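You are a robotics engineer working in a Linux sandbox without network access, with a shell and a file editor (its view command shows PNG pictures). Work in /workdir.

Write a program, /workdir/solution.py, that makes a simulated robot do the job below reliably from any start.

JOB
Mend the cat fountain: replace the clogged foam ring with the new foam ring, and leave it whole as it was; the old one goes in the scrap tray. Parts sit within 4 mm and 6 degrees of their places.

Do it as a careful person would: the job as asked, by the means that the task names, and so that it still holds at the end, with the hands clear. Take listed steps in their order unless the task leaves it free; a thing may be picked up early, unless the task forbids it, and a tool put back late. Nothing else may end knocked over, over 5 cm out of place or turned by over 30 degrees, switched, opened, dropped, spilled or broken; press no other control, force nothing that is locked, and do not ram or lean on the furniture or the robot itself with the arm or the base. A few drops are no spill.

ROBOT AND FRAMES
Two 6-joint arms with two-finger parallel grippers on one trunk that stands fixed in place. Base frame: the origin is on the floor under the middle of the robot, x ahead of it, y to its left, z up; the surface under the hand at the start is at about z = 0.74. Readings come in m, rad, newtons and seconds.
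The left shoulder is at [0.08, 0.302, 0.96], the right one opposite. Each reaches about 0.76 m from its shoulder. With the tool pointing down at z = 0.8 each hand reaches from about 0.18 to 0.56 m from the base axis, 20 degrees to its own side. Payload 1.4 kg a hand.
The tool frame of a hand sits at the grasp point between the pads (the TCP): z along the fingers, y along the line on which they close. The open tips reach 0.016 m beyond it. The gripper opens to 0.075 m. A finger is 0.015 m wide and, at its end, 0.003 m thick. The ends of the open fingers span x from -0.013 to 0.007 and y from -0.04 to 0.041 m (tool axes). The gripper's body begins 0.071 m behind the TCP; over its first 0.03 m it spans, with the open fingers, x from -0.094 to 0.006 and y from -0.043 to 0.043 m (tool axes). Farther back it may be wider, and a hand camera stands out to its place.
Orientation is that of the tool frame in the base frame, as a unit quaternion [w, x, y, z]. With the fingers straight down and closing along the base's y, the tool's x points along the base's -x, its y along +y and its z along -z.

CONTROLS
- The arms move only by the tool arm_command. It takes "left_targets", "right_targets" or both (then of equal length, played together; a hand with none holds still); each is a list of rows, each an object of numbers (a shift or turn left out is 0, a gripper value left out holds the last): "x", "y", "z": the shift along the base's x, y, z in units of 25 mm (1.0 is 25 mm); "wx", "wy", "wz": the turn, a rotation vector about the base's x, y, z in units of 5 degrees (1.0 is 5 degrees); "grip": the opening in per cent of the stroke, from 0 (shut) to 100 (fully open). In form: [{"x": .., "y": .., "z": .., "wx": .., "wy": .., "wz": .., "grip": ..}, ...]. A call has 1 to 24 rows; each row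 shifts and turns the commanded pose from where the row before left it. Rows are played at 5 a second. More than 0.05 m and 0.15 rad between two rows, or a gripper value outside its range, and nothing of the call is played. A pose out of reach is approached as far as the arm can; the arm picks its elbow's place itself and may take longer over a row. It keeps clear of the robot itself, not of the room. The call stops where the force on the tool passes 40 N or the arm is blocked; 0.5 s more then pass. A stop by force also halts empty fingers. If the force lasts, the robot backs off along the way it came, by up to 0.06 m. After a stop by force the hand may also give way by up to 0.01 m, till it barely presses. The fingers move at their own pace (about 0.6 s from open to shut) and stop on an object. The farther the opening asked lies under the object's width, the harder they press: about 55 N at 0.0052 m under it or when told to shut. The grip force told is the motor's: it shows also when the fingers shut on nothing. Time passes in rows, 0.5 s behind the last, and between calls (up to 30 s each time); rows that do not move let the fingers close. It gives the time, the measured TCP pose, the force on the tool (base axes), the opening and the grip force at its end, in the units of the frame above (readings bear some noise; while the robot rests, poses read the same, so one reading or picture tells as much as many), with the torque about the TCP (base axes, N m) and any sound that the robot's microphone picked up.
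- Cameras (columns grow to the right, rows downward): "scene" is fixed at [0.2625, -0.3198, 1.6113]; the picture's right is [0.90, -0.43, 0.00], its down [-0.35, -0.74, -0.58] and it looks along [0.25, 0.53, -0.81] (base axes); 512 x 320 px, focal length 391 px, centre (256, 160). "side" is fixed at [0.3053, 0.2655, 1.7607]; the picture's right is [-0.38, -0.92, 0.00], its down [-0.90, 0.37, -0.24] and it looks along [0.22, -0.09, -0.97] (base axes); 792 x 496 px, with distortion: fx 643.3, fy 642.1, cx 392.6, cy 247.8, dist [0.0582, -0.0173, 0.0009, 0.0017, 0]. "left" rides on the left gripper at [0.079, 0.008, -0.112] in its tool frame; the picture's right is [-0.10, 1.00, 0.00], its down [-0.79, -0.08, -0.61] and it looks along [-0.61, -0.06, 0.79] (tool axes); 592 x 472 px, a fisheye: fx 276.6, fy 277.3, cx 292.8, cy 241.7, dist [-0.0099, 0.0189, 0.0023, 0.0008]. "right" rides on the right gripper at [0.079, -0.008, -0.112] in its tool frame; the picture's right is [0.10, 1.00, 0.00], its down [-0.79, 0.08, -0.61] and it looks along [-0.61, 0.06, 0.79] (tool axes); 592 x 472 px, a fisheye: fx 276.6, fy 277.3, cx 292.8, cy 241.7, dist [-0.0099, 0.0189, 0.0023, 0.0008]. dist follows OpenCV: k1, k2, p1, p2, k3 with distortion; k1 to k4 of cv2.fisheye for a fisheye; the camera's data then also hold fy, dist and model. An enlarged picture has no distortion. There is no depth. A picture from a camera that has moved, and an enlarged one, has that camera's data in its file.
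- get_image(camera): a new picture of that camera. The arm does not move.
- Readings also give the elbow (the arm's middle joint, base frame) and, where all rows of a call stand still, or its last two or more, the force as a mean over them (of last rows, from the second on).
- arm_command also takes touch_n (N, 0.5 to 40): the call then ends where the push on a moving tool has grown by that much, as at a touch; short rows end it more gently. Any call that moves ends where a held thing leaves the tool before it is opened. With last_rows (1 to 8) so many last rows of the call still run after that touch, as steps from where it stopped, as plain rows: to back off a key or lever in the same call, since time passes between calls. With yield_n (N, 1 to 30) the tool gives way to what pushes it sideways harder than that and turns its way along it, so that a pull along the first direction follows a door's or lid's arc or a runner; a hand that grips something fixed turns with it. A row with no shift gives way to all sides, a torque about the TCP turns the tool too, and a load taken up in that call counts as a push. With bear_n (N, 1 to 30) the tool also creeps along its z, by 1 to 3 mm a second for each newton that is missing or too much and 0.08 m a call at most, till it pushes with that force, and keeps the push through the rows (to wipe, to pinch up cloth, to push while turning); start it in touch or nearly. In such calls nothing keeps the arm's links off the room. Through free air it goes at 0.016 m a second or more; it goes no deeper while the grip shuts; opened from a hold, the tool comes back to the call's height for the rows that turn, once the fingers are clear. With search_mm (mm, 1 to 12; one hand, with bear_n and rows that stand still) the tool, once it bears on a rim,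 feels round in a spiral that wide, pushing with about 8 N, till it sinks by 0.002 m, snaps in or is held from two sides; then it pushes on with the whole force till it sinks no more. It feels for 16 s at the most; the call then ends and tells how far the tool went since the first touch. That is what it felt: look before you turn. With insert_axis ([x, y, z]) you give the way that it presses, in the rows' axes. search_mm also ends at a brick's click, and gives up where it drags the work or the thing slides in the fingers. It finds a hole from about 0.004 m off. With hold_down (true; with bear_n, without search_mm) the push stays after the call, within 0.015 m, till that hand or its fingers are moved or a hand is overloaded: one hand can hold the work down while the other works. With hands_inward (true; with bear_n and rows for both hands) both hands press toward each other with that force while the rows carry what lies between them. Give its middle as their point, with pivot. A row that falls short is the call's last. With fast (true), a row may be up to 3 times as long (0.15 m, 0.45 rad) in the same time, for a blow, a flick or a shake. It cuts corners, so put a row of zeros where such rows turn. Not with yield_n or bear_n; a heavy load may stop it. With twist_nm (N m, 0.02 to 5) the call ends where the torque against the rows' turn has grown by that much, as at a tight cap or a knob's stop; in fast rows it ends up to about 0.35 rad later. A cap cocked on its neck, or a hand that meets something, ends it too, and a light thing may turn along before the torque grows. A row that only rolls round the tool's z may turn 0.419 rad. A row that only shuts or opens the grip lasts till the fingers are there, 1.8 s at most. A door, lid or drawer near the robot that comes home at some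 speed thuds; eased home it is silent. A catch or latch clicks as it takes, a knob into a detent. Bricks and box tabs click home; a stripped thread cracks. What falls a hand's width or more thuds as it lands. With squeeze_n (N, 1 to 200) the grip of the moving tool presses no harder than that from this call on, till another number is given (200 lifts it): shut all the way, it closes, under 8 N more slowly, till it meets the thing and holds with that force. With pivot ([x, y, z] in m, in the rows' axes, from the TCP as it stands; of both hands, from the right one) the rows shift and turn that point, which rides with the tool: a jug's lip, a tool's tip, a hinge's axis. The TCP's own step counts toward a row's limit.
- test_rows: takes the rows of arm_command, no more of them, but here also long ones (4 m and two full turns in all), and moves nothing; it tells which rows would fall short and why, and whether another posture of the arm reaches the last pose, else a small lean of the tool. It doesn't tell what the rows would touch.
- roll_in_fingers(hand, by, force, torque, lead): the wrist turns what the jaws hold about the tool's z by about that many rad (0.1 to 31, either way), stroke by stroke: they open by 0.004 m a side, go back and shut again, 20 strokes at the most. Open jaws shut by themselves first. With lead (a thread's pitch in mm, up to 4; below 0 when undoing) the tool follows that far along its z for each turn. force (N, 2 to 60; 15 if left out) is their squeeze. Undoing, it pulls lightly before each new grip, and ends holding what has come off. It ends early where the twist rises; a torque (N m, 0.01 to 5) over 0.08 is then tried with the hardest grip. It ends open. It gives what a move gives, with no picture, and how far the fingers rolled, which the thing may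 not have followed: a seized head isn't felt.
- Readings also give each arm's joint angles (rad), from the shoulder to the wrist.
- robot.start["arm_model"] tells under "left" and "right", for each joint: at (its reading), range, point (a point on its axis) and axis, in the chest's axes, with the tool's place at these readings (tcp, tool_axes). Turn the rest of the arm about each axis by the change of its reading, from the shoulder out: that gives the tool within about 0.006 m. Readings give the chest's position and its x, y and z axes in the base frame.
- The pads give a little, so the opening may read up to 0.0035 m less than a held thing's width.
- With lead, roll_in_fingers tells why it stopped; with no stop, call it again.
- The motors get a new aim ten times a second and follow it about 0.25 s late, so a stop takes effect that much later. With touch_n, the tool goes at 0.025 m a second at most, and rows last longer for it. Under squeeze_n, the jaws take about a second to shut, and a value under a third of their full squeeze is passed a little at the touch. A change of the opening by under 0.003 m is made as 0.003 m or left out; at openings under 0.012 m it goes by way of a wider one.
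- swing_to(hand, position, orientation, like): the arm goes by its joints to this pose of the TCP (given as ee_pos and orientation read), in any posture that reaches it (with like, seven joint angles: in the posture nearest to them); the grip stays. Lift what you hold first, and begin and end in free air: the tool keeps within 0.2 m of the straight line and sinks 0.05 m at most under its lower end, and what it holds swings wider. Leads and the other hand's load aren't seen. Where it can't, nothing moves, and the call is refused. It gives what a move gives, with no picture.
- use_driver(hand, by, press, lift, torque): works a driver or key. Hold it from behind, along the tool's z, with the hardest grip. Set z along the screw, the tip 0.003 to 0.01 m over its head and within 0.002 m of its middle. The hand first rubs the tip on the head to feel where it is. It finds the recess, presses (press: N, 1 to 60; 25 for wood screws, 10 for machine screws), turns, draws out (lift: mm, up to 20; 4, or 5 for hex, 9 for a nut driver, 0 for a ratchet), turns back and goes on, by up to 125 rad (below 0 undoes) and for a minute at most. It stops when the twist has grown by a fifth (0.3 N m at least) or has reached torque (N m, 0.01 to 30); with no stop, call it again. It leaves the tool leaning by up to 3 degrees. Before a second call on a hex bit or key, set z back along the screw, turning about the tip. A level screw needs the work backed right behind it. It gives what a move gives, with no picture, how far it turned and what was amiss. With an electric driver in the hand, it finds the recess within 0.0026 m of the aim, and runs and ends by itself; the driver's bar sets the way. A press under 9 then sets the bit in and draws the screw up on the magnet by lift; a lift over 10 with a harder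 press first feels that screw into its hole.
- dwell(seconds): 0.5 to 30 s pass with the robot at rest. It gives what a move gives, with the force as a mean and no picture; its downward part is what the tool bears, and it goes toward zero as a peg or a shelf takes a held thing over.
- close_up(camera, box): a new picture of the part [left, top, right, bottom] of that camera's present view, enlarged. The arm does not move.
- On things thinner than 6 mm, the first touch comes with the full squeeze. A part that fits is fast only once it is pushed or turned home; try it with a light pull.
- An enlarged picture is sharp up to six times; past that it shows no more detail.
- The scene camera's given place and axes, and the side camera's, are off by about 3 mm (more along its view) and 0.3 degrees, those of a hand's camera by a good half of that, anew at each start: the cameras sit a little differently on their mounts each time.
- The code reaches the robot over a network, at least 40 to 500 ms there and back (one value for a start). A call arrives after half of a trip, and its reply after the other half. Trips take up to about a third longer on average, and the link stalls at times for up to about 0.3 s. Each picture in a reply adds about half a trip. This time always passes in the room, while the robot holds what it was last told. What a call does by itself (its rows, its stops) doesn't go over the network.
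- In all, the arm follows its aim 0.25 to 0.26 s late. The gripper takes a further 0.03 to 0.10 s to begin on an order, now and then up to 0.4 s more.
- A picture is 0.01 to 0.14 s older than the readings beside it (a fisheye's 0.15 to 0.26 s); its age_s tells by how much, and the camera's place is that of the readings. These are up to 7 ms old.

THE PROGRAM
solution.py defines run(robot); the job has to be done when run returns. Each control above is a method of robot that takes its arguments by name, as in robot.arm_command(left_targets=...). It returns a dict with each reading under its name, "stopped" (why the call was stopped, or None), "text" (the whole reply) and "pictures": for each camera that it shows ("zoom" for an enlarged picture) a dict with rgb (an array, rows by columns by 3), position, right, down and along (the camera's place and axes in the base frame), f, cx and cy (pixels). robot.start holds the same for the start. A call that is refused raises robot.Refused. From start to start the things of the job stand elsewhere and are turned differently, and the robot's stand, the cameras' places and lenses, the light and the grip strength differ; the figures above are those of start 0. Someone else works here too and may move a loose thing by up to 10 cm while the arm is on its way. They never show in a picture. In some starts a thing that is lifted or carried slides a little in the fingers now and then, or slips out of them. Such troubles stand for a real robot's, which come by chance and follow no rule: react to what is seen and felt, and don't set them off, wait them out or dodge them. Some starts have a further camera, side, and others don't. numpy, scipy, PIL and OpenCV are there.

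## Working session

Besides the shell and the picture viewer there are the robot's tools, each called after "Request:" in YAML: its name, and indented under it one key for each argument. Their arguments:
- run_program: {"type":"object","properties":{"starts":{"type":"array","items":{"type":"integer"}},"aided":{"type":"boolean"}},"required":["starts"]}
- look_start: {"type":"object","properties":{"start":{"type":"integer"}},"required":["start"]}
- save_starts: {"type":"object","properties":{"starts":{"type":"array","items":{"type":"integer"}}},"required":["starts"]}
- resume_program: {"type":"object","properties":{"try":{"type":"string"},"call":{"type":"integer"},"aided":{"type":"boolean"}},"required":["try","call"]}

Start 0 reads:
clock: 0.0
left_ee_pos: [0.3117, 0.3293, 0.9942]
left_orientation: [0.001, 0.006, 1.0, 0.004]
left_ft_force: [0.3, 0.0, 0.3]
left_moment: [0.01, 0.0, 0.01]
left_opening: 0.075
left_gripper_force: 0.1
left_joint angles: [-0.093, 0.094, 0.0, 1.67, 1.375, 1.578, -0.106]
left_elbow: [0.105, 0.304, 1.2229]
right_ee_pos: [0.271, 0.02, 0.994]
right_orientation: [0.0, -0.001, 1.0, 0.004]
right_ft_force: [-0.7, 1.0, -0.3]
right_moment: [0.02, -0.01, 0.01]
right_opening: 0.075
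right_gripper_force: 0.1
right_joint angles: [0.895, 0.562, 0.0, 1.047, 1.527, 1.566, 0.894]
right_elbow: [0.1601, -0.175, 1.1839]
chest position: [0.0002, 0.0001, 0.9601]
chest axes: [[1.0, 0.0, 0.0], [0.0, 1.0, 0.0], [0.0, 0.0, 1.0]]
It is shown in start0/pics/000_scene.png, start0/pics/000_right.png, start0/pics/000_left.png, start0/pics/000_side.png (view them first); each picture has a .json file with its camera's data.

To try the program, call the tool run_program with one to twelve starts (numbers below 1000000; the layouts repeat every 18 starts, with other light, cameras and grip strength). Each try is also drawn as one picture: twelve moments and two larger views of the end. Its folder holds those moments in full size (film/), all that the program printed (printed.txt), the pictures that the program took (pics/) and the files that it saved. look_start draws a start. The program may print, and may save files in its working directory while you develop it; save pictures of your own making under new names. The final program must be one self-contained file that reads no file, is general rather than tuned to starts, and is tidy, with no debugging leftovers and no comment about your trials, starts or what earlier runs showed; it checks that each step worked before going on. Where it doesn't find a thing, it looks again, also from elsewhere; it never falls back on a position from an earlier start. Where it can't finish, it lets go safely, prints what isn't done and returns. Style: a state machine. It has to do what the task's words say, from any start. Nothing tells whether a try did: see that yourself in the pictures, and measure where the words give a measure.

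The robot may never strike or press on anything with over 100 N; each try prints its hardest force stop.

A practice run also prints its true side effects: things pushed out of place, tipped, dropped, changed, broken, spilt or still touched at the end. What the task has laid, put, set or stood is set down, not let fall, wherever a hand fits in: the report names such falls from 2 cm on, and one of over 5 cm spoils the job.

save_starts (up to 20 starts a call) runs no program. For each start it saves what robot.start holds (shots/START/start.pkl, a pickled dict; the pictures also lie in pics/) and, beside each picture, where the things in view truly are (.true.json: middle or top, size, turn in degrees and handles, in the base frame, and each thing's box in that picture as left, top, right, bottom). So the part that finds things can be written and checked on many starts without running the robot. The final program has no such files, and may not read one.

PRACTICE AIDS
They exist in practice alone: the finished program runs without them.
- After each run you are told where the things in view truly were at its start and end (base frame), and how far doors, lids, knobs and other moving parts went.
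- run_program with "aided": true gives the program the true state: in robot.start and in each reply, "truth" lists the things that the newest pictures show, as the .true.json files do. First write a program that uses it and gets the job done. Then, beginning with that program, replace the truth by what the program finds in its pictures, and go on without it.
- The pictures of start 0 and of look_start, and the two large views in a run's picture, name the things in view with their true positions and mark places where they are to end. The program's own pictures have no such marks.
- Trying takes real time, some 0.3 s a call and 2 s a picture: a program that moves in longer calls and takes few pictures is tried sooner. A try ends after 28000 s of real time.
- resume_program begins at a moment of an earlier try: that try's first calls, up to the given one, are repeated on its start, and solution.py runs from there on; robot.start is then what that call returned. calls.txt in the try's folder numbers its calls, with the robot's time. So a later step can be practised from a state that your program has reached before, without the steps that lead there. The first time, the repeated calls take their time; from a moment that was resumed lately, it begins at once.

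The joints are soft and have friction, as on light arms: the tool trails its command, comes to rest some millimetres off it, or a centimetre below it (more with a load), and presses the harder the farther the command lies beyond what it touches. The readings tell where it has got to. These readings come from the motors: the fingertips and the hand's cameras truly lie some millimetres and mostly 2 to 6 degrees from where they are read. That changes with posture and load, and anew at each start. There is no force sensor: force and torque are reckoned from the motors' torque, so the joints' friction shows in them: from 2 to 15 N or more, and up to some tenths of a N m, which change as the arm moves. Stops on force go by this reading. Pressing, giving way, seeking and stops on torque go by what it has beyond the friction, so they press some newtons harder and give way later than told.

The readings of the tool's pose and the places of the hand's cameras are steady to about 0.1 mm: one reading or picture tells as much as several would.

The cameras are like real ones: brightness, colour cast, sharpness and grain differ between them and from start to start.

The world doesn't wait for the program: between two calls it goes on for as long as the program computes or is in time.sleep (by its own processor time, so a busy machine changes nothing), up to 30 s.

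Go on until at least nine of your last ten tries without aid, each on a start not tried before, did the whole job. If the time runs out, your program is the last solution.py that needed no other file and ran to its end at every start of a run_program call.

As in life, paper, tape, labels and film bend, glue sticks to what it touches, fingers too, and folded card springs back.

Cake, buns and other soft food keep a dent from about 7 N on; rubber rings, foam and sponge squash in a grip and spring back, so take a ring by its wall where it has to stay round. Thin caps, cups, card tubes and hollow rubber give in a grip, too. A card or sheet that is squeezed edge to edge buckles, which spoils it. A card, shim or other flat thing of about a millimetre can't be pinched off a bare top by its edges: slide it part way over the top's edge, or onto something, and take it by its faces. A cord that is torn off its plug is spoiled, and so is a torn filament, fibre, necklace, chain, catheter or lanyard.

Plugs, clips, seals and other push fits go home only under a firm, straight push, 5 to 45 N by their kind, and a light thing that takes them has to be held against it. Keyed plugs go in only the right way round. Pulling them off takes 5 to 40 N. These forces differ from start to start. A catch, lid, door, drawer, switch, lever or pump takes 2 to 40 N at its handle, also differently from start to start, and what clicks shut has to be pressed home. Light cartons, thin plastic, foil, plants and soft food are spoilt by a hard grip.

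```bash
cd /workdir; ls -laR . | head -50; cat start0/pics/*.json; nproc; free -g; python3 -c "import cv2, scipy, numpy; print(cv2.__version__, scipy.__version__, numpy.__version__)"; python3 --version; pip list 2>/dev/null
```

```text
.:
total 16
drwxr-xr-x  4 agent agent 4096 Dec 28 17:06 .
drwxr-xr-x 22 root  root  4096 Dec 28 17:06 ..
drwxr-xr-x  2 agent agent 4096 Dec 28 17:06 pics
drwxr-xr-x  3 agent agent 4096 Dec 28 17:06 start0

./pics:
total 8
drwxr-xr-x 2 agent agent 4096 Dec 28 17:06 .
drwxr-xr-x 4 agent agent 4096 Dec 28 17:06 ..

./start0:
total 12
drwxr-xr-x 3 agent agent 4096 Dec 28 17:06 .
drwxr-xr-x 4 agent agent 4096 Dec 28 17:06 ..
drwxr-xr-x 2 agent agent 4096 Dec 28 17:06 pics

./start0/pics:
total 1572
drwxr-xr-x 2 agent agent   4096 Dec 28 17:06 .
drwxr-xr-x 3 agent agent   4096 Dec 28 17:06 ..
-rw-r--r-- 1 agent agent    273 Jan  1  1970 000_left.json
-rw-r--r-- 1 agent agent 360083 Jan  1  1970 000_left.png
-rw-r--r-- 1 agent agent    272 Jan  1  1970 000_right.json
-rw-r--r-- 1 agent agent 371786 Jan  1  1970 000_right.png
-rw-r--r-- 1 agent agent    197 Jan  1  1970 000_scene.json
-rw-r--r-- 1 agent agent 262884 Jan  1  1970 000_scene.png
-rw-r--r-- 1 agent agent    276 Jan  1  1970 000_side.json
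-rw-r--r-- 1 agent agent 581788 Jan  1  1970 000_side.png
{"position": [0.2332, 0.3372, 1.1076], "right": [0.11, 0.9939, 0.0077], "down": [0.7853, -0.0917, 0.6124], "along": [0.6093, -0.0614, -0.7905], "f": 276.6, "cx": 292.8, "cy": 241.7, "fy": 277.3, "dist": [-0.0099, 0.0189, 0.0023, 0.0008], "model": "fisheye", "age_s": 0.203}{"position": [0.1931, 0.0107, 1.1062], "right": [-0.1001, 0.995, 0.0098], "down": [0.787, 0.0732, 0.6126], "along": [0.6088, 0.0691, -0.7904], "f": 276.6, "cx": 292.8, "cy": 241.7, "fy": 277.3, "dist": [-0.0099, 0.0189, 0.0023, 0.0008], "model": "fisheye", "age_s": 0.165}{"position": [0.2625, -0.3198, 1.6113], "right": [0.904, -0.4275, 0.0], "down": [-0.3477, -0.7353, -0.5818], "along": [0.2487, 0.526, -0.8133], "f": 391.1, "cx": 256.0, "cy": 160.0, "age_s": 0.038}{"position": [0.3053, 0.2655, 1.7607], "right": [-0.3807, -0.9247, 0.0], "down": [-0.8981, 0.3697, -0.2381], "along": [0.2202, -0.0907, -0.9712], "f": 643.3, "cx": 392.6, "cy": 247.8, "fy": 642.1, "dist": [0.0582, -0.0173, 0.0009, 0.0017, 0], "model": "radial", "age_s": 0.02}2
               total        used        free      shared  buff/cache   available
Mem:               3           0           3           0           0           3
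Swap:              0           0           0
4.12.0 1.16.1 2.3.5
Python 3.13.15
```

View /workdir/start0/pics/000_scene.png

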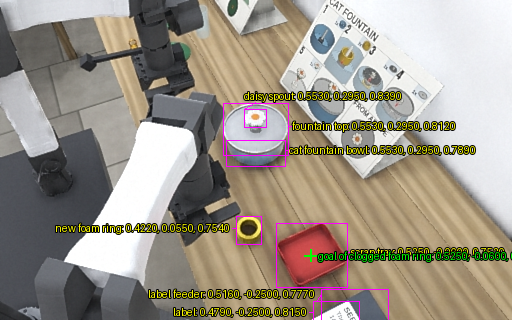

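View /workdir/start0/pics/000_right.png

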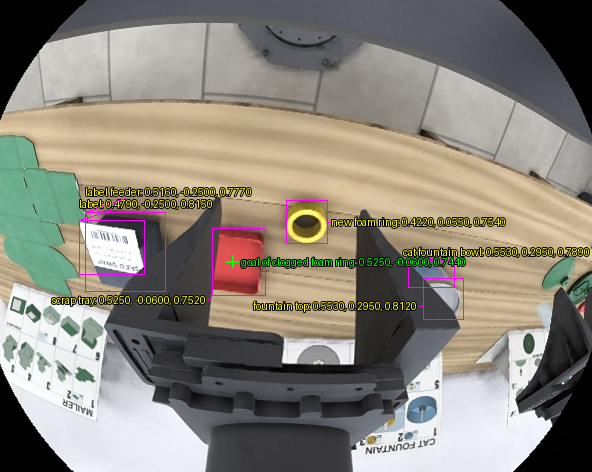

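View /workdir/start0/pics/000_left.png

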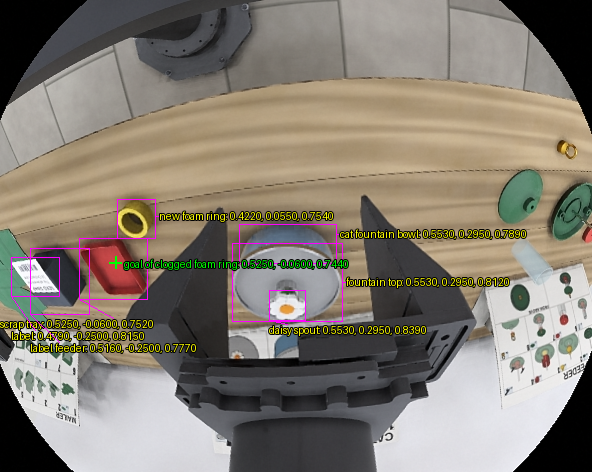

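View /workdir/start0/pics/000_side.png

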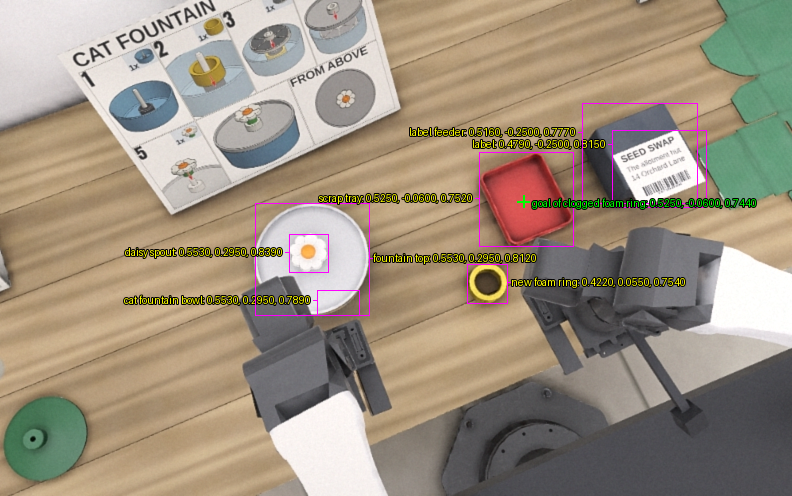

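Request:
save_starts:
  starts: [0,1,2,3,4,5,6,7,8,9,10,11,12,13,14,15,16,17]

```text
shots/0: start.pkl, pics/000_scene.true.json, pics/000_right.true.json, pics/000_left.true.json, pics/000_side.true.json
shots/1: start.pkl, pics/000_scene.true.json, pics/000_right.true.json, pics/000_left.true.json, pics/000_side.true.json
shots/2: start.pkl, pics/000_scene.true.json, pics/000_right.true.json, pics/000_left.true.json, pics/000_side.true.json
shots/3: start.pkl, pics/000_scene.true.json, pics/000_right.true.json, pics/000_left.true.json, pics/000_side.true.json
shots/4: start.pkl, pics/000_scene.true.json, pics/000_right.true.json, pics/000_left.true.json, pics/000_side.true.json
shots/5: start.pkl, pics/000_scene.true.json, pics/000_right.true.json, pics/000_left.true.json, pics/000_side.true.json
shots/6: start.pkl, pics/000_scene.true.json, pics/000_right.true.json, pics/000_left.true.json, pics/000_side.true.json
shots/7: start.pkl, pics/000_scene.true.json, pics/000_right.true.json, pics/000_left.true.json, pics/000_side.true.json
shots/8: start.pkl, pics/000_scene.true.json, pics/000_right.true.json, pics/000_left.true.json, pics/000_side.true.json
shots/9: start.pkl, pics/000_scene.true.json, pics/000_right.true.json, pics/000_left.true.json, pics/000_side.true.json
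shots/10: start.pkl, pics/000_scene.true.json, pics/000_right.true.json, pics/000_left.true.json, pics/000_side.true.json
shots/11: start.pkl, pics/000_scene.true.json, pics/000_right.true.json, pics/000_left.true.json, pics/000_side.true.json
shots/12: start.pkl, pics/000_scene.true.json, pics/000_right.true.json, pics/000_left.true.json, pics/000_side.true.json
shots/13: start.pkl, pics/000_scene.true.json, pics/000_right.true.json, pics/000_left.true.json, pics/000_side.true.json
shots/14: start.pkl, pics/000_scene.true.json, pics/000_right.true.json, pics/000_left.true.json, pics/000_side.true.json
shots/15: start.pkl, pics/000_scene.true.json, pics/000_right.true.json, pics/000_left.true.json, pics/000_side.true.json
shots/16: start.pkl, pics/000_scene.true.json, pics/000_right.true.json, pics/000_left.true.json, pics/000_side.true.json
shots/17: start.pkl, pics/000_scene.true.json, pics/000_right.true.json, pics/000_left.true.json, pics/000_side.true.json
```

```bash
cd /workdir; ls shots/0 shots/0/pics; cat shots/0/pics/000_side.true.json; echo; cat shots/0/pics/000_scene.true.json; echo; python3 -c "
import pickle
d=pickle.load(open('shots/0/start.pkl','rb'))
for k,v in d.items():
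    if k=='pictures':
        for c,p in v.items(): print(c,{a:(b.shape if a=='rgb' else b) for a,b in p.items()})
    else: print(k,repr(v))
"
```

```text
shots/0:
pics
start.pkl

shots/0/pics:
000_left.json
000_left.png
000_left.true.json
000_right.json
000_right.png
000_right.true.json
000_scene.json
000_scene.png
000_scene.true.json
000_side.json
000_side.png
000_side.true.json
{"time_s": 0.0, "things": [{"name": "cat fountain bowl", "centre": [0.553, 0.295, 0.789], "size": [0.17, 0.17, 0.099], "yaw": -77.0, "tilt": 0, "foot_top_z": [0.74, 0.839], "box": [317, 290, 359, 315]}, {"name": "new foam ring", "centre": [0.422, 0.055, 0.754], "size": [0.058, 0.058, 0.028], "yaw": 4.0, "tilt": 0, "foot_top_z": [0.74, 0.768], "box": [467, 264, 507, 303]}, {"name": "fountain top", "centre": [0.553, 0.295, 0.812], "size": [0.172, 0.172, 0.02], "yaw": -77.0, "tilt": 0, "foot_top_z": [0.802, 0.822], "box": [255, 203, 369, 315]}, {"name": "daisy spout", "centre": [0.553, 0.295, 0.839], "size": [0.057, 0.057, 0.033], "yaw": -77.0, "tilt": 0, "foot_top_z": [0.822, 0.855], "box": [289, 234, 328, 272]}, {"name": "scrap", "top": [0.525, -0.06, 0.744], "size": [0.104, 0.124], "yaw": -90.0}, {"name": "scrap tray", "centre": [0.525, -0.06, 0.752], "size": [0.11, 0.13, 0.025], "yaw": -90.0, "tilt": 0, "foot_top_z": [0.74, 0.765], "box": [479, 152, 573, 246]}, {"name": "label", "centre": [0.479, -0.25, 0.815], "size": [0.11, 0.091, 0.0], "yaw": -90.0, "tilt": 0, "foot_top_z": [0.814, 0.816], "box": [612, 130, 706, 207]}, {"name": "label feeder", "centre": [0.516, -0.25, 0.777], "size": [0.12, 0.118, 0.075], "yaw": -90.0, "tilt": 0, "foot_top_z": [0.74, 0.815], "box": [582, 103, 697, 203]}]}
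{"time_s": 0.0, "things": [{"name": "cat fountain bowl", "centre": [0.553, 0.295, 0.789], "size": [0.17, 0.17, 0.099], "yaw": -77.0, "tilt": 0, "foot_top_z": [0.74, 0.839], "box": [226, 140, 285, 166]}, {"name": "new foam ring", "centre": [0.422, 0.055, 0.754], "size": [0.058, 0.058, 0.028], "yaw": 4.0, "tilt": 0, "foot_top_z": [0.74, 0.768], "box": [236, 216, 261, 244]}, {"name": "fountain top", "centre": [0.553, 0.295, 0.812], "size": [0.172, 0.172, 0.02], "yaw": -77.0, "tilt": 0, "foot_top_z": [0.802, 0.822], "box": [223, 103, 288, 155]}, {"name": "daisy spout", "centre": [0.553, 0.295, 0.839], "size": [0.057, 0.057, 0.033], "yaw": -77.0, "tilt": 0, "foot_top_z": [0.822, 0.855], "box": [244, 109, 266, 127]}, {"name": "scrap", "top": [0.525, -0.06, 0.744], "size": [0.104, 0.124], "yaw": -90.0}, {"name": "scrap tray", "centre": [0.525, -0.06, 0.752], "size": [0.11, 0.13, 0.025], "yaw": -90.0, "tilt": 0, "foot_top_z": [0.74, 0.765], "box": [276, 223, 347, 287]}, {"name": "label", "centre": [0.479, -0.25, 0.815], "size": [0.11, 0.091, 0.0], "yaw": -90.0, "tilt": 0, "foot_top_z": [0.814, 0.816], "box": [313, 301, 359, 320]}, {"name": "label feeder", "centre": [0.516, -0.25, 0.777], "size": [0.12, 0.118, 0.075], "yaw": -90.0, "tilt": 0, "foot_top_z": [0.74, 0.815], "box": [321, 289, 388, 320]}]}
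stopped None
text 'clock: 0.0\nleft_ee_pos: [0.3117, 0.3293, 0.9942]\nleft_orientation: [0.001, 0.006, 1.0, 0.004]\nleft_ft_force: [0.3, 0.0, 0.3]\nleft_moment: [0.01, 0.0, 0.01]\nleft_opening: 0.075\nleft_gripper_force: 0.1\nleft_joint angles: [-0.093, 0.094, 0.0, 1.67, 1.375, 1.578, -0.106]\nleft_elbow: [0.105, 0.304, 1.2229]\nright_ee_pos: [0.271, 0.02, 0.994]\nright_orientation: [0.0, -0.001, 1.0, 0.004]\nright_ft_force: [-0.7, 1.0, -0.3]\nright_moment: [0.02, -0.01, 0.01]\nright_opening: 0.075\nright_gripper_force: 0.1\nright_joint angles: [0.895, 0.562, 0.0, 1.047, 1.527, 1.566, 0.894]\nright_elbow: [0.1601, -0.175, 1.1839]\nchest position: [0.0002, 0.0001, 0.9601]\nchest axes: [[1.0, 0.0, 0.0], [0.0, 1.0, 0.0], [0.0, 0.0, 1.0]]'
clock 0.0
left_ee_pos [0.3117, 0.3293, 0.9942]
left_orientation [0.001, 0.006, 1.0, 0.004]
left_ft_force [0.3, 0.0, 0.3]
left_moment [0.01, 0.0, 0.01]
left_opening 0.075
left_gripper_force 0.1
left_joint angles [-0.093, 0.094, 0.0, 1.67, 1.375, 1.578, -0.106]
left_elbow [0.105, 0.304, 1.2229]
right_ee_pos [0.271, 0.02, 0.994]
right_orientation [0.0, -0.001, 1.0, 0.004]
right_ft_force [-0.7, 1.0, -0.3]
right_moment [0.02, -0.01, 0.01]
right_opening 0.075
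right_gripper_force 0.1
right_joint angles [0.895, 0.562, 0.0, 1.047, 1.527, 1.566, 0.894]
right_elbow [0.1601, -0.175, 1.1839]
chest position [0.0002, 0.0001, 0.9601]
chest axes [[1.0, 0.0, 0.0], [0.0, 1.0, 0.0], [0.0, 0.0, 1.0]]
scene {'position': array([ 0.2625, -0.3198,  1.6113]), 'right': array([ 0.904 , -0.4275,  0.    ]), 'down': array([-0.3477, -0.7353, -0.5818]), 'along': array([ 0.2487,  0.526 , -0.8133]), 'f': 391.1, 'cx': 256.0, 'cy': 160.0, 'age_s': 0.038, 'rgb': (320, 512, 3)}
right {'position': array([0.1931, 0.0107, 1.1062]), 'right': array([-0.1001,  0.995 ,  0.0098]), 'down': array([0.787 , 0.0732, 0.6126]), 'along': array([ 0.6088,  0.0691, -0.7904]), 'f': 276.6, 'cx': 292.8, 'cy': 241.7, 'fy': 277.3, 'dist': array([-0.0099,  0.0189,  0.0023,  0.0008]), 'model': 'fisheye', 'age_s': 0.165, 'rgb': (472, 592, 3)}
left {'position': array([0.2332, 0.3372, 1.1076]), 'right': array([0.11  , 0.9939, 0.0077]), 'down': array([ 0.7853, -0.0917,  0.6124]), 'along': array([ 0.6093, -0.0614, -0.7905]), 'f': 276.6, 'cx': 292.8, 'cy': 241.7, 'fy': 277.3, 'dist': array([-0.0099,  0.0189,  0.0023,  0.0008]), 'model': 'fisheye', 'age_s': 0.203, 'rgb': (472, 592, 3)}
side {'position': array([0.3053, 0.2655, 1.7607]), 'right': array([-0.3807, -0.9247,  0.    ]), 'down': array([-0.8981,  0.3697, -0.2381]), 'along': array([ 0.2202, -0.0907, -0.9712]), 'f': 643.3, 'cx': 392.6, 'cy': 247.8, 'fy': 642.1, 'dist': array([ 0.0582, -0.0173,  0.0009,  0.0017,  0.    ]), 'model': 'radial', 'age_s': 0.02, 'rgb': (496, 792, 3)}
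arm_model {'left': {'at': [-0.0932, 0.09407, 0.0, 1.67098, 1.37462, 1.57778, -0.10594], 'range': [[-2.58309, 3.01942], [-1.53589, 2.05949], [0.0, 0.0], [0.03491, 3.05433], [-1.53589, 1.53589], [0.03491, 3.10669], [-2.05949, 2.05949]], 'point': [[0.06, 0.3, -0.0409], [0.0799, 0.3018, 0.0], [0.0799, 0.3018, 0.0], [0.1046, 0.3041, 0.2628], [0.3555, 0.3276, 0.2744], [0.3949, 0.3313, 0.2005], [0.3557, 0.3279, 0.1651]], 'axis': [[0.0, 0.0, -1.0], [-0.093, 0.9957, 0.0], [0.0, 0.0, 0.0], [-0.093, 0.9957, 0.0], [-0.093, 0.9957, 0.0], [0.9957, 0.093, 0.002], [-0.0013, -0.0071, 1.0]], 'slides': [False, False, False, False, False, False, False], 'tcp': [0.3118, 0.3294, 0.0341], 'tool_axes': [[-0.9999, 0.0127, -0.0012], [0.0127, 0.9999, 0.0072], [0.0013, 0.0071, -1.0]]}, 'right': {'at': [0.89518, 0.56112, 0.0, 1.04685, 1.52664, 1.56469, 0.89291], 'range': [[-2.58309, 3.01942], [-1.53589, 2.05949], [0.0, 0.0], [0.03491, 3.05433], [-1.53589, 1.53589], [0.03491, 3.10669], [-2.05949, 2.05949]], 'point': [[0.06, -0.3, -0.0409], [0.0725, -0.2844, 0.0], [0.0725, -0.2844, 0.0], [0.1603, -0.1748, 0.2235], [0.3148, 0.018, 0.2744], [0.3399, 0.0493, 0.2007], [0.3152, 0.0188, 0.1651]], 'axis': [[0.0, 0.0, 1.0], [-0.7803, 0.6254, 0.0], [0.0, 0.0, 0.0], [-0.7803, 0.6254, 0.0], [-0.7803, 0.6254, 0.0], [-0.6254, -0.7803, -0.0071], [-0.0003, 0.0093, -1.0]], 'slides': [False, False, False, False, False, False, False], 'tcp': [0.2711, 0.0199, 0.0341], 'tool_axes': [[-1.0, -0.0024, 0.0003], [-0.0024, 1.0, 0.0093], [-0.0003, 0.0093, -1.0]]}}
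```

```bash
cd /workdir; python3 -c "
import pickle,json,glob,os
import numpy as np
for s in range(18):
    d=pickle.load(open(f'shots/{s}/start.pkl','rb'))
    T={}
    for f in glob.glob(f'shots/{s}/pics/*.true.json'):
        for t in json.load(open(f))['things']: T[t['name']]=t
    print(s, list(d['pictures']), 'L',d['left_ee_pos'],'R',d['right_ee_pos'],d['chest position'], d['pictures']['scene']['position'], d['pictures']['side']['position'] if 'side' in d['pictures'] else None)
    for n,t in T.items():
        print('    ',n,t.get('centre',t.get('top')),t['size'],t['yaw'],t.get('foot_top_z'))
"
```

```text
0 ['scene', 'right', 'left', 'side'] L [0.3117, 0.3293, 0.9942] R [0.271, 0.02, 0.994] [0.0002, 0.0001, 0.9601] [ 0.2625 -0.3198  1.6113] [0.3053 0.2655 1.7607]
     cat fountain bowl [0.553, 0.295, 0.789] [0.17, 0.17, 0.099] -77.0 [0.74, 0.839]
     new foam ring [0.422, 0.055, 0.754] [0.058, 0.058, 0.028] 4.0 [0.74, 0.768]
     fountain top [0.553, 0.295, 0.812] [0.172, 0.172, 0.02] -77.0 [0.802, 0.822]
     daisy spout [0.553, 0.295, 0.839] [0.057, 0.057, 0.033] -77.0 [0.822, 0.855]
     scrap [0.525, -0.06, 0.744] [0.104, 0.124] -90.0 None
     scrap tray [0.525, -0.06, 0.752] [0.11, 0.13, 0.025] -90.0 [0.74, 0.765]
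     label [0.479, -0.25, 0.815] [0.11, 0.091, 0.0] -90.0 [0.814, 0.816]
     label feeder [0.516, -0.25, 0.777] [0.12, 0.118, 0.075] -90.0 [0.74, 0.815]
1 ['scene', 'right', 'left', 'side'] L [0.2959, 0.3548, 1.0249] R [0.2722, 0.0015, 0.9954] [-0.0, -0.0002, 0.96] [-0.019   0.9045  1.7844] [0.0474 0.2193 1.6982]
     cat fountain bowl [0.511, 0.243, 0.789] [0.17, 0.17, 0.099] -127.0 [0.74, 0.839]
     new foam ring [0.325, 0.233, 0.754] [0.058, 0.058, 0.028] 23.0 [0.74, 0.768]
     fountain top [0.511, 0.243, 0.812] [0.172, 0.172, 0.02] -127.0 [0.802, 0.822]
     daisy spout [0.511, 0.243, 0.839] [0.057, 0.057, 0.033] -127.0 [0.822, 0.855]
     scrap [0.404, 0.019, 0.744] [0.104, 0.124] -177.0 None
     scrap tray [0.404, 0.019, 0.752] [0.11, 0.13, 0.025] -177.0 [0.74, 0.765]
     label [0.479, -0.25, 0.815] [0.11, 0.091, 0.0] -90.0 [0.814, 0.816]
     label feeder [0.516, -0.25, 0.777] [0.12, 0.118, 0.075] -90.0 [0.74, 0.815]
2 ['scene', 'right', 'left', 'side'] L [0.2813, 0.3681, 1.027] R [0.3945, -0.3001, 0.8845] [0.0001, -0.0002, 0.9599] [0.0989 1.0948 1.6052] [ 0.1269 -0.0205  1.8007]
     cat fountain bowl [0.39, 0.286, 0.789] [0.17, 0.17, 0.099] -46.0 [0.74, 0.839]
     new foam ring [0.588, 0.2, 0.754] [0.058, 0.058, 0.028] -70.0 [0.74, 0.768]
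     fountain top [0.39, 0.286, 0.812] [0.172, 0.172, 0.02] -46.0 [0.802, 0.822]
     daisy spout [0.39, 0.286, 0.839] [0.057, 0.057, 0.033] -46.0 [0.822, 0.855]
     scrap [0.525, -0.01, 0.744] [0.104, 0.124] -90.0 None
     label [0.479, -0.2, 0.815] [0.11, 0.091, 0.0] -90.0 [0.814, 0.816]Traceback (most recent call last):
  File "<string>", line 11, in <module>
    print('    ',n,t.get('centre',t.get('top')),t['size'],t['yaw'],t.get('foot_top_z'))
                                                ~^^^^^^^^
KeyError: 'size'
```

```bash
cd /workdir; python3 -c "
import cv2, numpy as np
for cam,(w,h) in dict(scene=(512,320),side=(528,330)).items():
  ims=[]
  for s in range(18):
    im=cv2.imread(f'shots/{s}/pics/000_{cam}.png')
    if im is None: im=np.zeros((h,w,3),np.uint8)
    im=cv2.resize(im,(w,h),interpolation=cv2.INTER_AREA)
    cv2.putText(im,str(s),(5,25),0,0.9,(0,0,255),2)
    ims.append(im)
  for k in range(2):
    cv2.imwrite(f'pics/m_{cam}{k}.png',np.vstack([np.hstack(ims[9*k+3*i:9*k+3*i+3]) for i in range(3)]))
"
```

```text
(no output)
```

```bash
cd /workdir; python3 -c "
import pickle,json,glob,os
import numpy as np
for s in range(18):
    d=pickle.load(open(f'shots/{s}/start.pkl','rb'))
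    T={}
    for f in glob.glob(f'shots/{s}/pics/*.true.json'):
        for t in json.load(open(f))['things']: T[t['name']]=t
    print(s, 'L',d['left_ee_pos'],'R',d['right_ee_pos'], d['pictures']['scene']['position'], d['pictures']['side']['position'] if 'side' in d['pictures'] else None)
    for n,t in T.items():
        if n in ('scrap','fountain top','daisy spout','label'): continue
        print('    ',n,t.get('centre',t.get('top')),t.get('size'),t.get('yaw'),t.get('foot_top_z'))
"
```

```text
0 L [0.3117, 0.3293, 0.9942] R [0.271, 0.02, 0.994] [ 0.2625 -0.3198  1.6113] [0.3053 0.2655 1.7607]
     cat fountain bowl [0.553, 0.295, 0.789] [0.17, 0.17, 0.099] -77.0 [0.74, 0.839]
     new foam ring [0.422, 0.055, 0.754] [0.058, 0.058, 0.028] 4.0 [0.74, 0.768]
     scrap tray [0.525, -0.06, 0.752] [0.11, 0.13, 0.025] -90.0 [0.74, 0.765]
     label feeder [0.516, -0.25, 0.777] [0.12, 0.118, 0.075] -90.0 [0.74, 0.815]
1 L [0.2959, 0.3548, 1.0249] R [0.2722, 0.0015, 0.9954] [-0.019   0.9045  1.7844] [0.0474 0.2193 1.6982]
     cat fountain bowl [0.511, 0.243, 0.789] [0.17, 0.17, 0.099] -127.0 [0.74, 0.839]
     new foam ring [0.325, 0.233, 0.754] [0.058, 0.058, 0.028] 23.0 [0.74, 0.768]
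     scrap tray [0.404, 0.019, 0.752] [0.11, 0.13, 0.025] -177.0 [0.74, 0.765]
     label feeder [0.516, -0.25, 0.777] [0.12, 0.118, 0.075] -90.0 [0.74, 0.815]
2 L [0.2813, 0.3681, 1.027] R [0.3945, -0.3001, 0.8845] [0.0989 1.0948 1.6052] [ 0.1269 -0.0205  1.8007]
     cat fountain bowl [0.39, 0.286, 0.789] [0.17, 0.17, 0.099] -46.0 [0.74, 0.839]
     new foam ring [0.588, 0.2, 0.754] [0.058, 0.058, 0.028] -70.0 [0.74, 0.768]
     mailer left inner wall [0.44, -0.346, 0.741] None None None
     mailer left wall top [0.44, -0.385, 0.741] None None None
     label feeder [0.516, -0.2, 0.777] [0.12, 0.118, 0.075] -90.0 [0.74, 0.815]
     mailer left outer wall [0.44, -0.425, 0.741] None None None
     mailer left front ear [0.343, -0.437, 0.741] None None None
     mailer left back ear [0.537, -0.437, 0.741] None None None
     mailer [0.44, -0.56, 0.741] [0.196, 0.123, 0.003] -90.0 [0.74, 0.743]
     mailer front wall [0.342, -0.56, 0.741] None None None
     mailer left lid wing [0.635, -0.446, 0.741] None None None
     mailer back wall [0.538, -0.56, 0.741] None None None
3 L [0.2923, 0.1634, 1.0308] R [0.2654, -0.0669, 0.9942] [ 1.2042 -0.7161  1.4755] [ 0.5177 -0.2338  1.6928]
     cat fountain bowl [0.432, 0.141, 0.789] [0.17, 0.17, 0.099] -41.0 [0.74, 0.839]
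     new foam ring [0.553, -0.089, 0.754] [0.058, 0.058, 0.028] -134.0 [0.74, 0.768]
4 L [0.3028, 0.2534, 0.9938] R [0.2735, 0.0022, 0.9952] [ 0.3339 -0.5141  1.4   ] [0.3426 0.3598 1.7167]
     cat fountain bowl [0.544, 0.243, 0.789] [0.17, 0.17, 0.099] -103.0 [0.74, 0.839]
     new foam ring [0.44, -0.009, 0.754] [0.058, 0.058, 0.028] 20.0 [0.74, 0.768]
     scrap tray [0.625, 0.033, 0.752] [0.11, 0.13, 0.025] 92.0 [0.74, 0.765]
5 L [0.2644, 0.2925, 0.9935] R [0.2735, -0.0006, 0.9954] [0.4594 0.8633 1.413 ] [ 0.573  -0.0354  1.7513]
     cat fountain bowl [0.447, 0.286, 0.789] [0.17, 0.17, 0.099] -108.0 [0.74, 0.839]
     new foam ring [0.338, -0.045, 0.754] [0.058, 0.058, 0.028] 28.0 [0.74, 0.768]
     scrap tray [0.463, -0.03, 0.752] [0.11, 0.13, 0.025] 88.0 [0.74, 0.765]
     label feeder [0.516, -0.3, 0.777] [0.12, 0.118, 0.075] -90.0 [0.74, 0.815]
6 L [0.1597, 0.541, 1.0322] R [0.398, -0.2993, 0.8845] [ 0.0453 -0.3035  1.6855] [0.0136 0.2141 2.1474]
     cat fountain bowl [0.48, 0.386, 0.789] [0.17, 0.17, 0.099] -94.0 [0.74, 0.839]
     new foam ring [0.39, 0.134, 0.754] [0.058, 0.058, 0.028] 37.0 [0.74, 0.768]
     mailer left inner wall [0.39, -0.346, 0.741] None None None
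     label feeder [0.466, -0.2, 0.777] [0.12, 0.118, 0.075] -90.0 [0.74, 0.815]
     mailer left wall top [0.39, -0.385, 0.741] None None None
     mailer left outer wall [0.39, -0.425, 0.741] None None None
     mailer left back ear [0.487, -0.437, 0.741] None None None
     mailer left front ear [0.293, -0.437, 0.741] None None None
     mailer left lid wing [0.585, -0.446, 0.741] None None None
     mailer [0.39, -0.56, 0.741] [0.196, 0.123, 0.003] -90.0 [0.74, 0.743]
     mailer back wall [0.488, -0.56, 0.741] None None None
     mailer front wall [0.292, -0.56, 0.741] None None None
7 L [0.1928, 0.5254, 0.9935] R [0.282, 0.0263, 0.9937] [0.2254 1.2184 1.6281] [0.2848 0.4009 1.7716]
     cat fountain bowl [0.562, 0.282, 0.789] [0.17, 0.17, 0.099] -112.0 [0.74, 0.839]
     new foam ring [0.444, -0.021, 0.754] [0.058, 0.058, 0.028] -119.0 [0.74, 0.768]
     scrap tray [0.575, -0.01, 0.752] [0.11, 0.13, 0.025] -90.0 [0.74, 0.765]
     label feeder [0.566, -0.2, 0.777] [0.12, 0.118, 0.075] -90.0 [0.74, 0.815]
8 L [0.3113, 0.2446, 0.9943] R [0.2691, -0.0495, 0.9942] [ 0.6233 -0.999   1.5185] [0.2646 0.0257 1.7557]
     cat fountain bowl [0.489, 0.157, 0.789] [0.17, 0.17, 0.099] -108.0 [0.74, 0.839]
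     new foam ring [0.504, -0.068, 0.754] [0.058, 0.058, 0.028] 58.0 [0.74, 0.768]
     leaflet [0.679, 0.348, 0.873] [0.42, 0.193, 0.265] -53.0 [0.74, 1.005]
     rain roof [0.074, 0.513, 0.758] [0.12, 0.12, 0.037] 45.0 [0.74, 0.777]
9 L [0.2953, 0.3117, 0.9934] R [0.2689, -0.0438, 0.9953] [ 0.4998 -0.5914  1.8501] [0.143  0.2043 1.7093]
     cat fountain bowl [0.553, 0.237, 0.789] [0.17, 0.17, 0.099] -32.0 [0.74, 0.839]
     new foam ring [0.388, -0.01, 0.754] [0.058, 0.058, 0.028] -23.0 [0.74, 0.768]
     scrap tray [0.525, -0.01, 0.752] [0.11, 0.13, 0.025] -90.0 [0.74, 0.765]
     label feeder [0.516, -0.2, 0.777] [0.12, 0.118, 0.075] -90.0 [0.74, 0.815]
     mailer left inner wall [0.44, -0.346, 0.741] None None None
     mailer left wall top [0.44, -0.385, 0.741] None None None
10 L [0.3045, 0.2509, 1.0305] R [0.2619, -0.0784, 0.9946] [ 0.1518 -0.5418  1.4691] [0.1987 0.1336 1.7349]
     cat fountain bowl [0.537, 0.163, 0.789] [0.17, 0.17, 0.099] -65.0 [0.74, 0.839]
     new foam ring [0.431, -0.03, 0.754] [0.058, 0.058, 0.028] 63.0 [0.74, 0.768]
     scrap tray [0.525, -0.16, 0.752] [0.11, 0.13, 0.025] -90.0 [0.74, 0.765]
     label feeder [0.516, -0.35, 0.777] [0.12, 0.118, 0.075] -90.0 [0.74, 0.815]
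11 L [0.246, 0.1162, 1.0283] R [0.2674, -0.0577, 0.9944] [ 0.3654 -0.6676  1.4153] [ 0.3644 -0.1093  1.7499]
     cat fountain bowl [0.536, 0.091, 0.789] [0.17, 0.17, 0.099] -91.0 [0.74, 0.839]
     new foam ring [0.374, -0.009, 0.754] [0.058, 0.058, 0.028] -155.0 [0.74, 0.768]
     scrap tray [0.575, -0.11, 0.752] [0.11, 0.13, 0.025] -90.0 [0.74, 0.765]
     label feeder [0.566, -0.3, 0.777] [0.12, 0.118, 0.075] -90.0 [0.74, 0.815]
12 L [0.2877, 0.2727, 0.9941] R [0.2679, -0.0559, 0.9942] [ 0.5808 -0.6586  1.3558] [ 0.354  -0.2353  2.074 ]
     cat fountain bowl [0.469, 0.206, 0.789] [0.17, 0.17, 0.099] -107.0 [0.74, 0.839]
     new foam ring [0.399, -0.014, 0.754] [0.058, 0.058, 0.028] -69.0 [0.74, 0.768]
     rain roof [0.074, 0.513, 0.758] [0.12, 0.12, 0.037] 45.0 [0.74, 0.777]
13 L [0.3005, 0.1471, 0.9949] R [0.2602, -0.0849, 0.9942] [ 0.2545 -0.9706  1.583 ] [ 0.2451 -0.0687  1.7659]
     cat fountain bowl [0.432, 0.09, 0.789] [0.17, 0.17, 0.099] -92.0 [0.74, 0.839]
     new foam ring [0.543, -0.111, 0.754] [0.058, 0.058, 0.028] -109.0 [0.74, 0.768]
     leaflet [0.621, 0.356, 0.873] [0.42, 0.193, 0.265] -59.0 [0.74, 1.005]
14 L [0.3276, 0.2228, 0.9941] R [0.2701, -0.0357, 0.9951] [ 0.1513 -0.5746  1.3686] [ 0.1095 -0.166   2.0231]
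     cat fountain bowl [0.541, 0.165, 0.789] [0.17, 0.17, 0.099] -42.0 [0.74, 0.839]
     new foam ring [0.481, -0.014, 0.754] [0.058, 0.058, 0.028] -121.0 [0.74, 0.768]
     scrap tray [0.575, -0.16, 0.752] [0.11, 0.13, 0.025] -90.0 [0.74, 0.765]
15 L [0.2501, 0.3047, 0.9937] R [0.3947, -0.3016, 0.8845] [-0.06   -0.3352  1.4401] [0.2016 0.2022 2.1211]
     cat fountain bowl [0.547, 0.368, 0.789] [0.17, 0.17, 0.099] -140.0 [0.74, 0.839]
     new foam ring [0.486, 0.129, 0.754] [0.058, 0.058, 0.028] -52.0 [0.74, 0.768]
     mailer left front ear [0.443, -0.437, 0.741] None None None
     mailer left inner wall [0.54, -0.346, 0.741] None None None
     mailer left wall top [0.54, -0.385, 0.741] None None None
     mailer left outer wall [0.54, -0.425, 0.741] None None None
     label feeder [0.616, -0.2, 0.777] [0.12, 0.118, 0.075] -90.0 [0.74, 0.815]
     mailer front wall [0.442, -0.56, 0.741] None None None
     mailer left back ear [0.637, -0.437, 0.741] None None None
     mailer [0.54, -0.56, 0.741] [0.196, 0.123, 0.003] -90.0 [0.74, 0.743]
     mailer back wall [0.638, -0.56, 0.741] None None None
     mailer left lid wing [0.735, -0.446, 0.741] None None None
16 L [0.2763, 0.3343, 0.9937] R [0.3964, -0.303, 0.8841] [-0.1054 -0.4117  1.6019] [0.1031 0.1286 1.834 ]
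     cat fountain bowl [0.506, 0.28, 0.789] [0.17, 0.17, 0.099] -47.0 [0.74, 0.839]
     new foam ring [0.308, 0.217, 0.754] [0.058, 0.058, 0.028] -64.0 [0.74, 0.768]
     mailer left inner wall [0.39, -0.346, 0.741] None None None
     mailer left wall top [0.39, -0.385, 0.741] None None None
     label feeder [0.466, -0.2, 0.777] [0.12, 0.118, 0.075] -90.0 [0.74, 0.815]
     mailer left outer wall [0.39, -0.425, 0.741] None None None
     mailer left back ear [0.487, -0.437, 0.741] None None None
     mailer left front ear [0.293, -0.437, 0.741] None None None
     mailer left lid wing [0.585, -0.446, 0.741] None None None
     mailer [0.39, -0.56, 0.741] [0.196, 0.123, 0.003] -90.0 [0.74, 0.743]
     mailer back wall [0.488, -0.56, 0.741] None None None
     mailer front wall [0.292, -0.56, 0.741] None None None
17 L [0.2273, 0.4975, 0.9936] R [0.2684, -0.0434, 0.9949] [-0.045  -0.7221  1.5766] [0.223  0.3525 1.7318]
     cat fountain bowl [0.551, 0.154, 0.789] [0.17, 0.17, 0.099] -42.0 [0.74, 0.839]
     new foam ring [0.337, -0.013, 0.754] [0.058, 0.058, 0.028] -10.0 [0.74, 0.768]
     eye nut [0.356, 0.69, 0.761] [0.03, 0.025, 0.042] 0.0 [0.74, 0.782]
     scrap tray [0.497, -0.097, 0.752] [0.11, 0.13, 0.025] -109.0 [0.74, 0.765]
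     rain roof [0.465, 0.61, 0.758] [0.12, 0.12, 0.037] 0.0 [0.74, 0.777]
```

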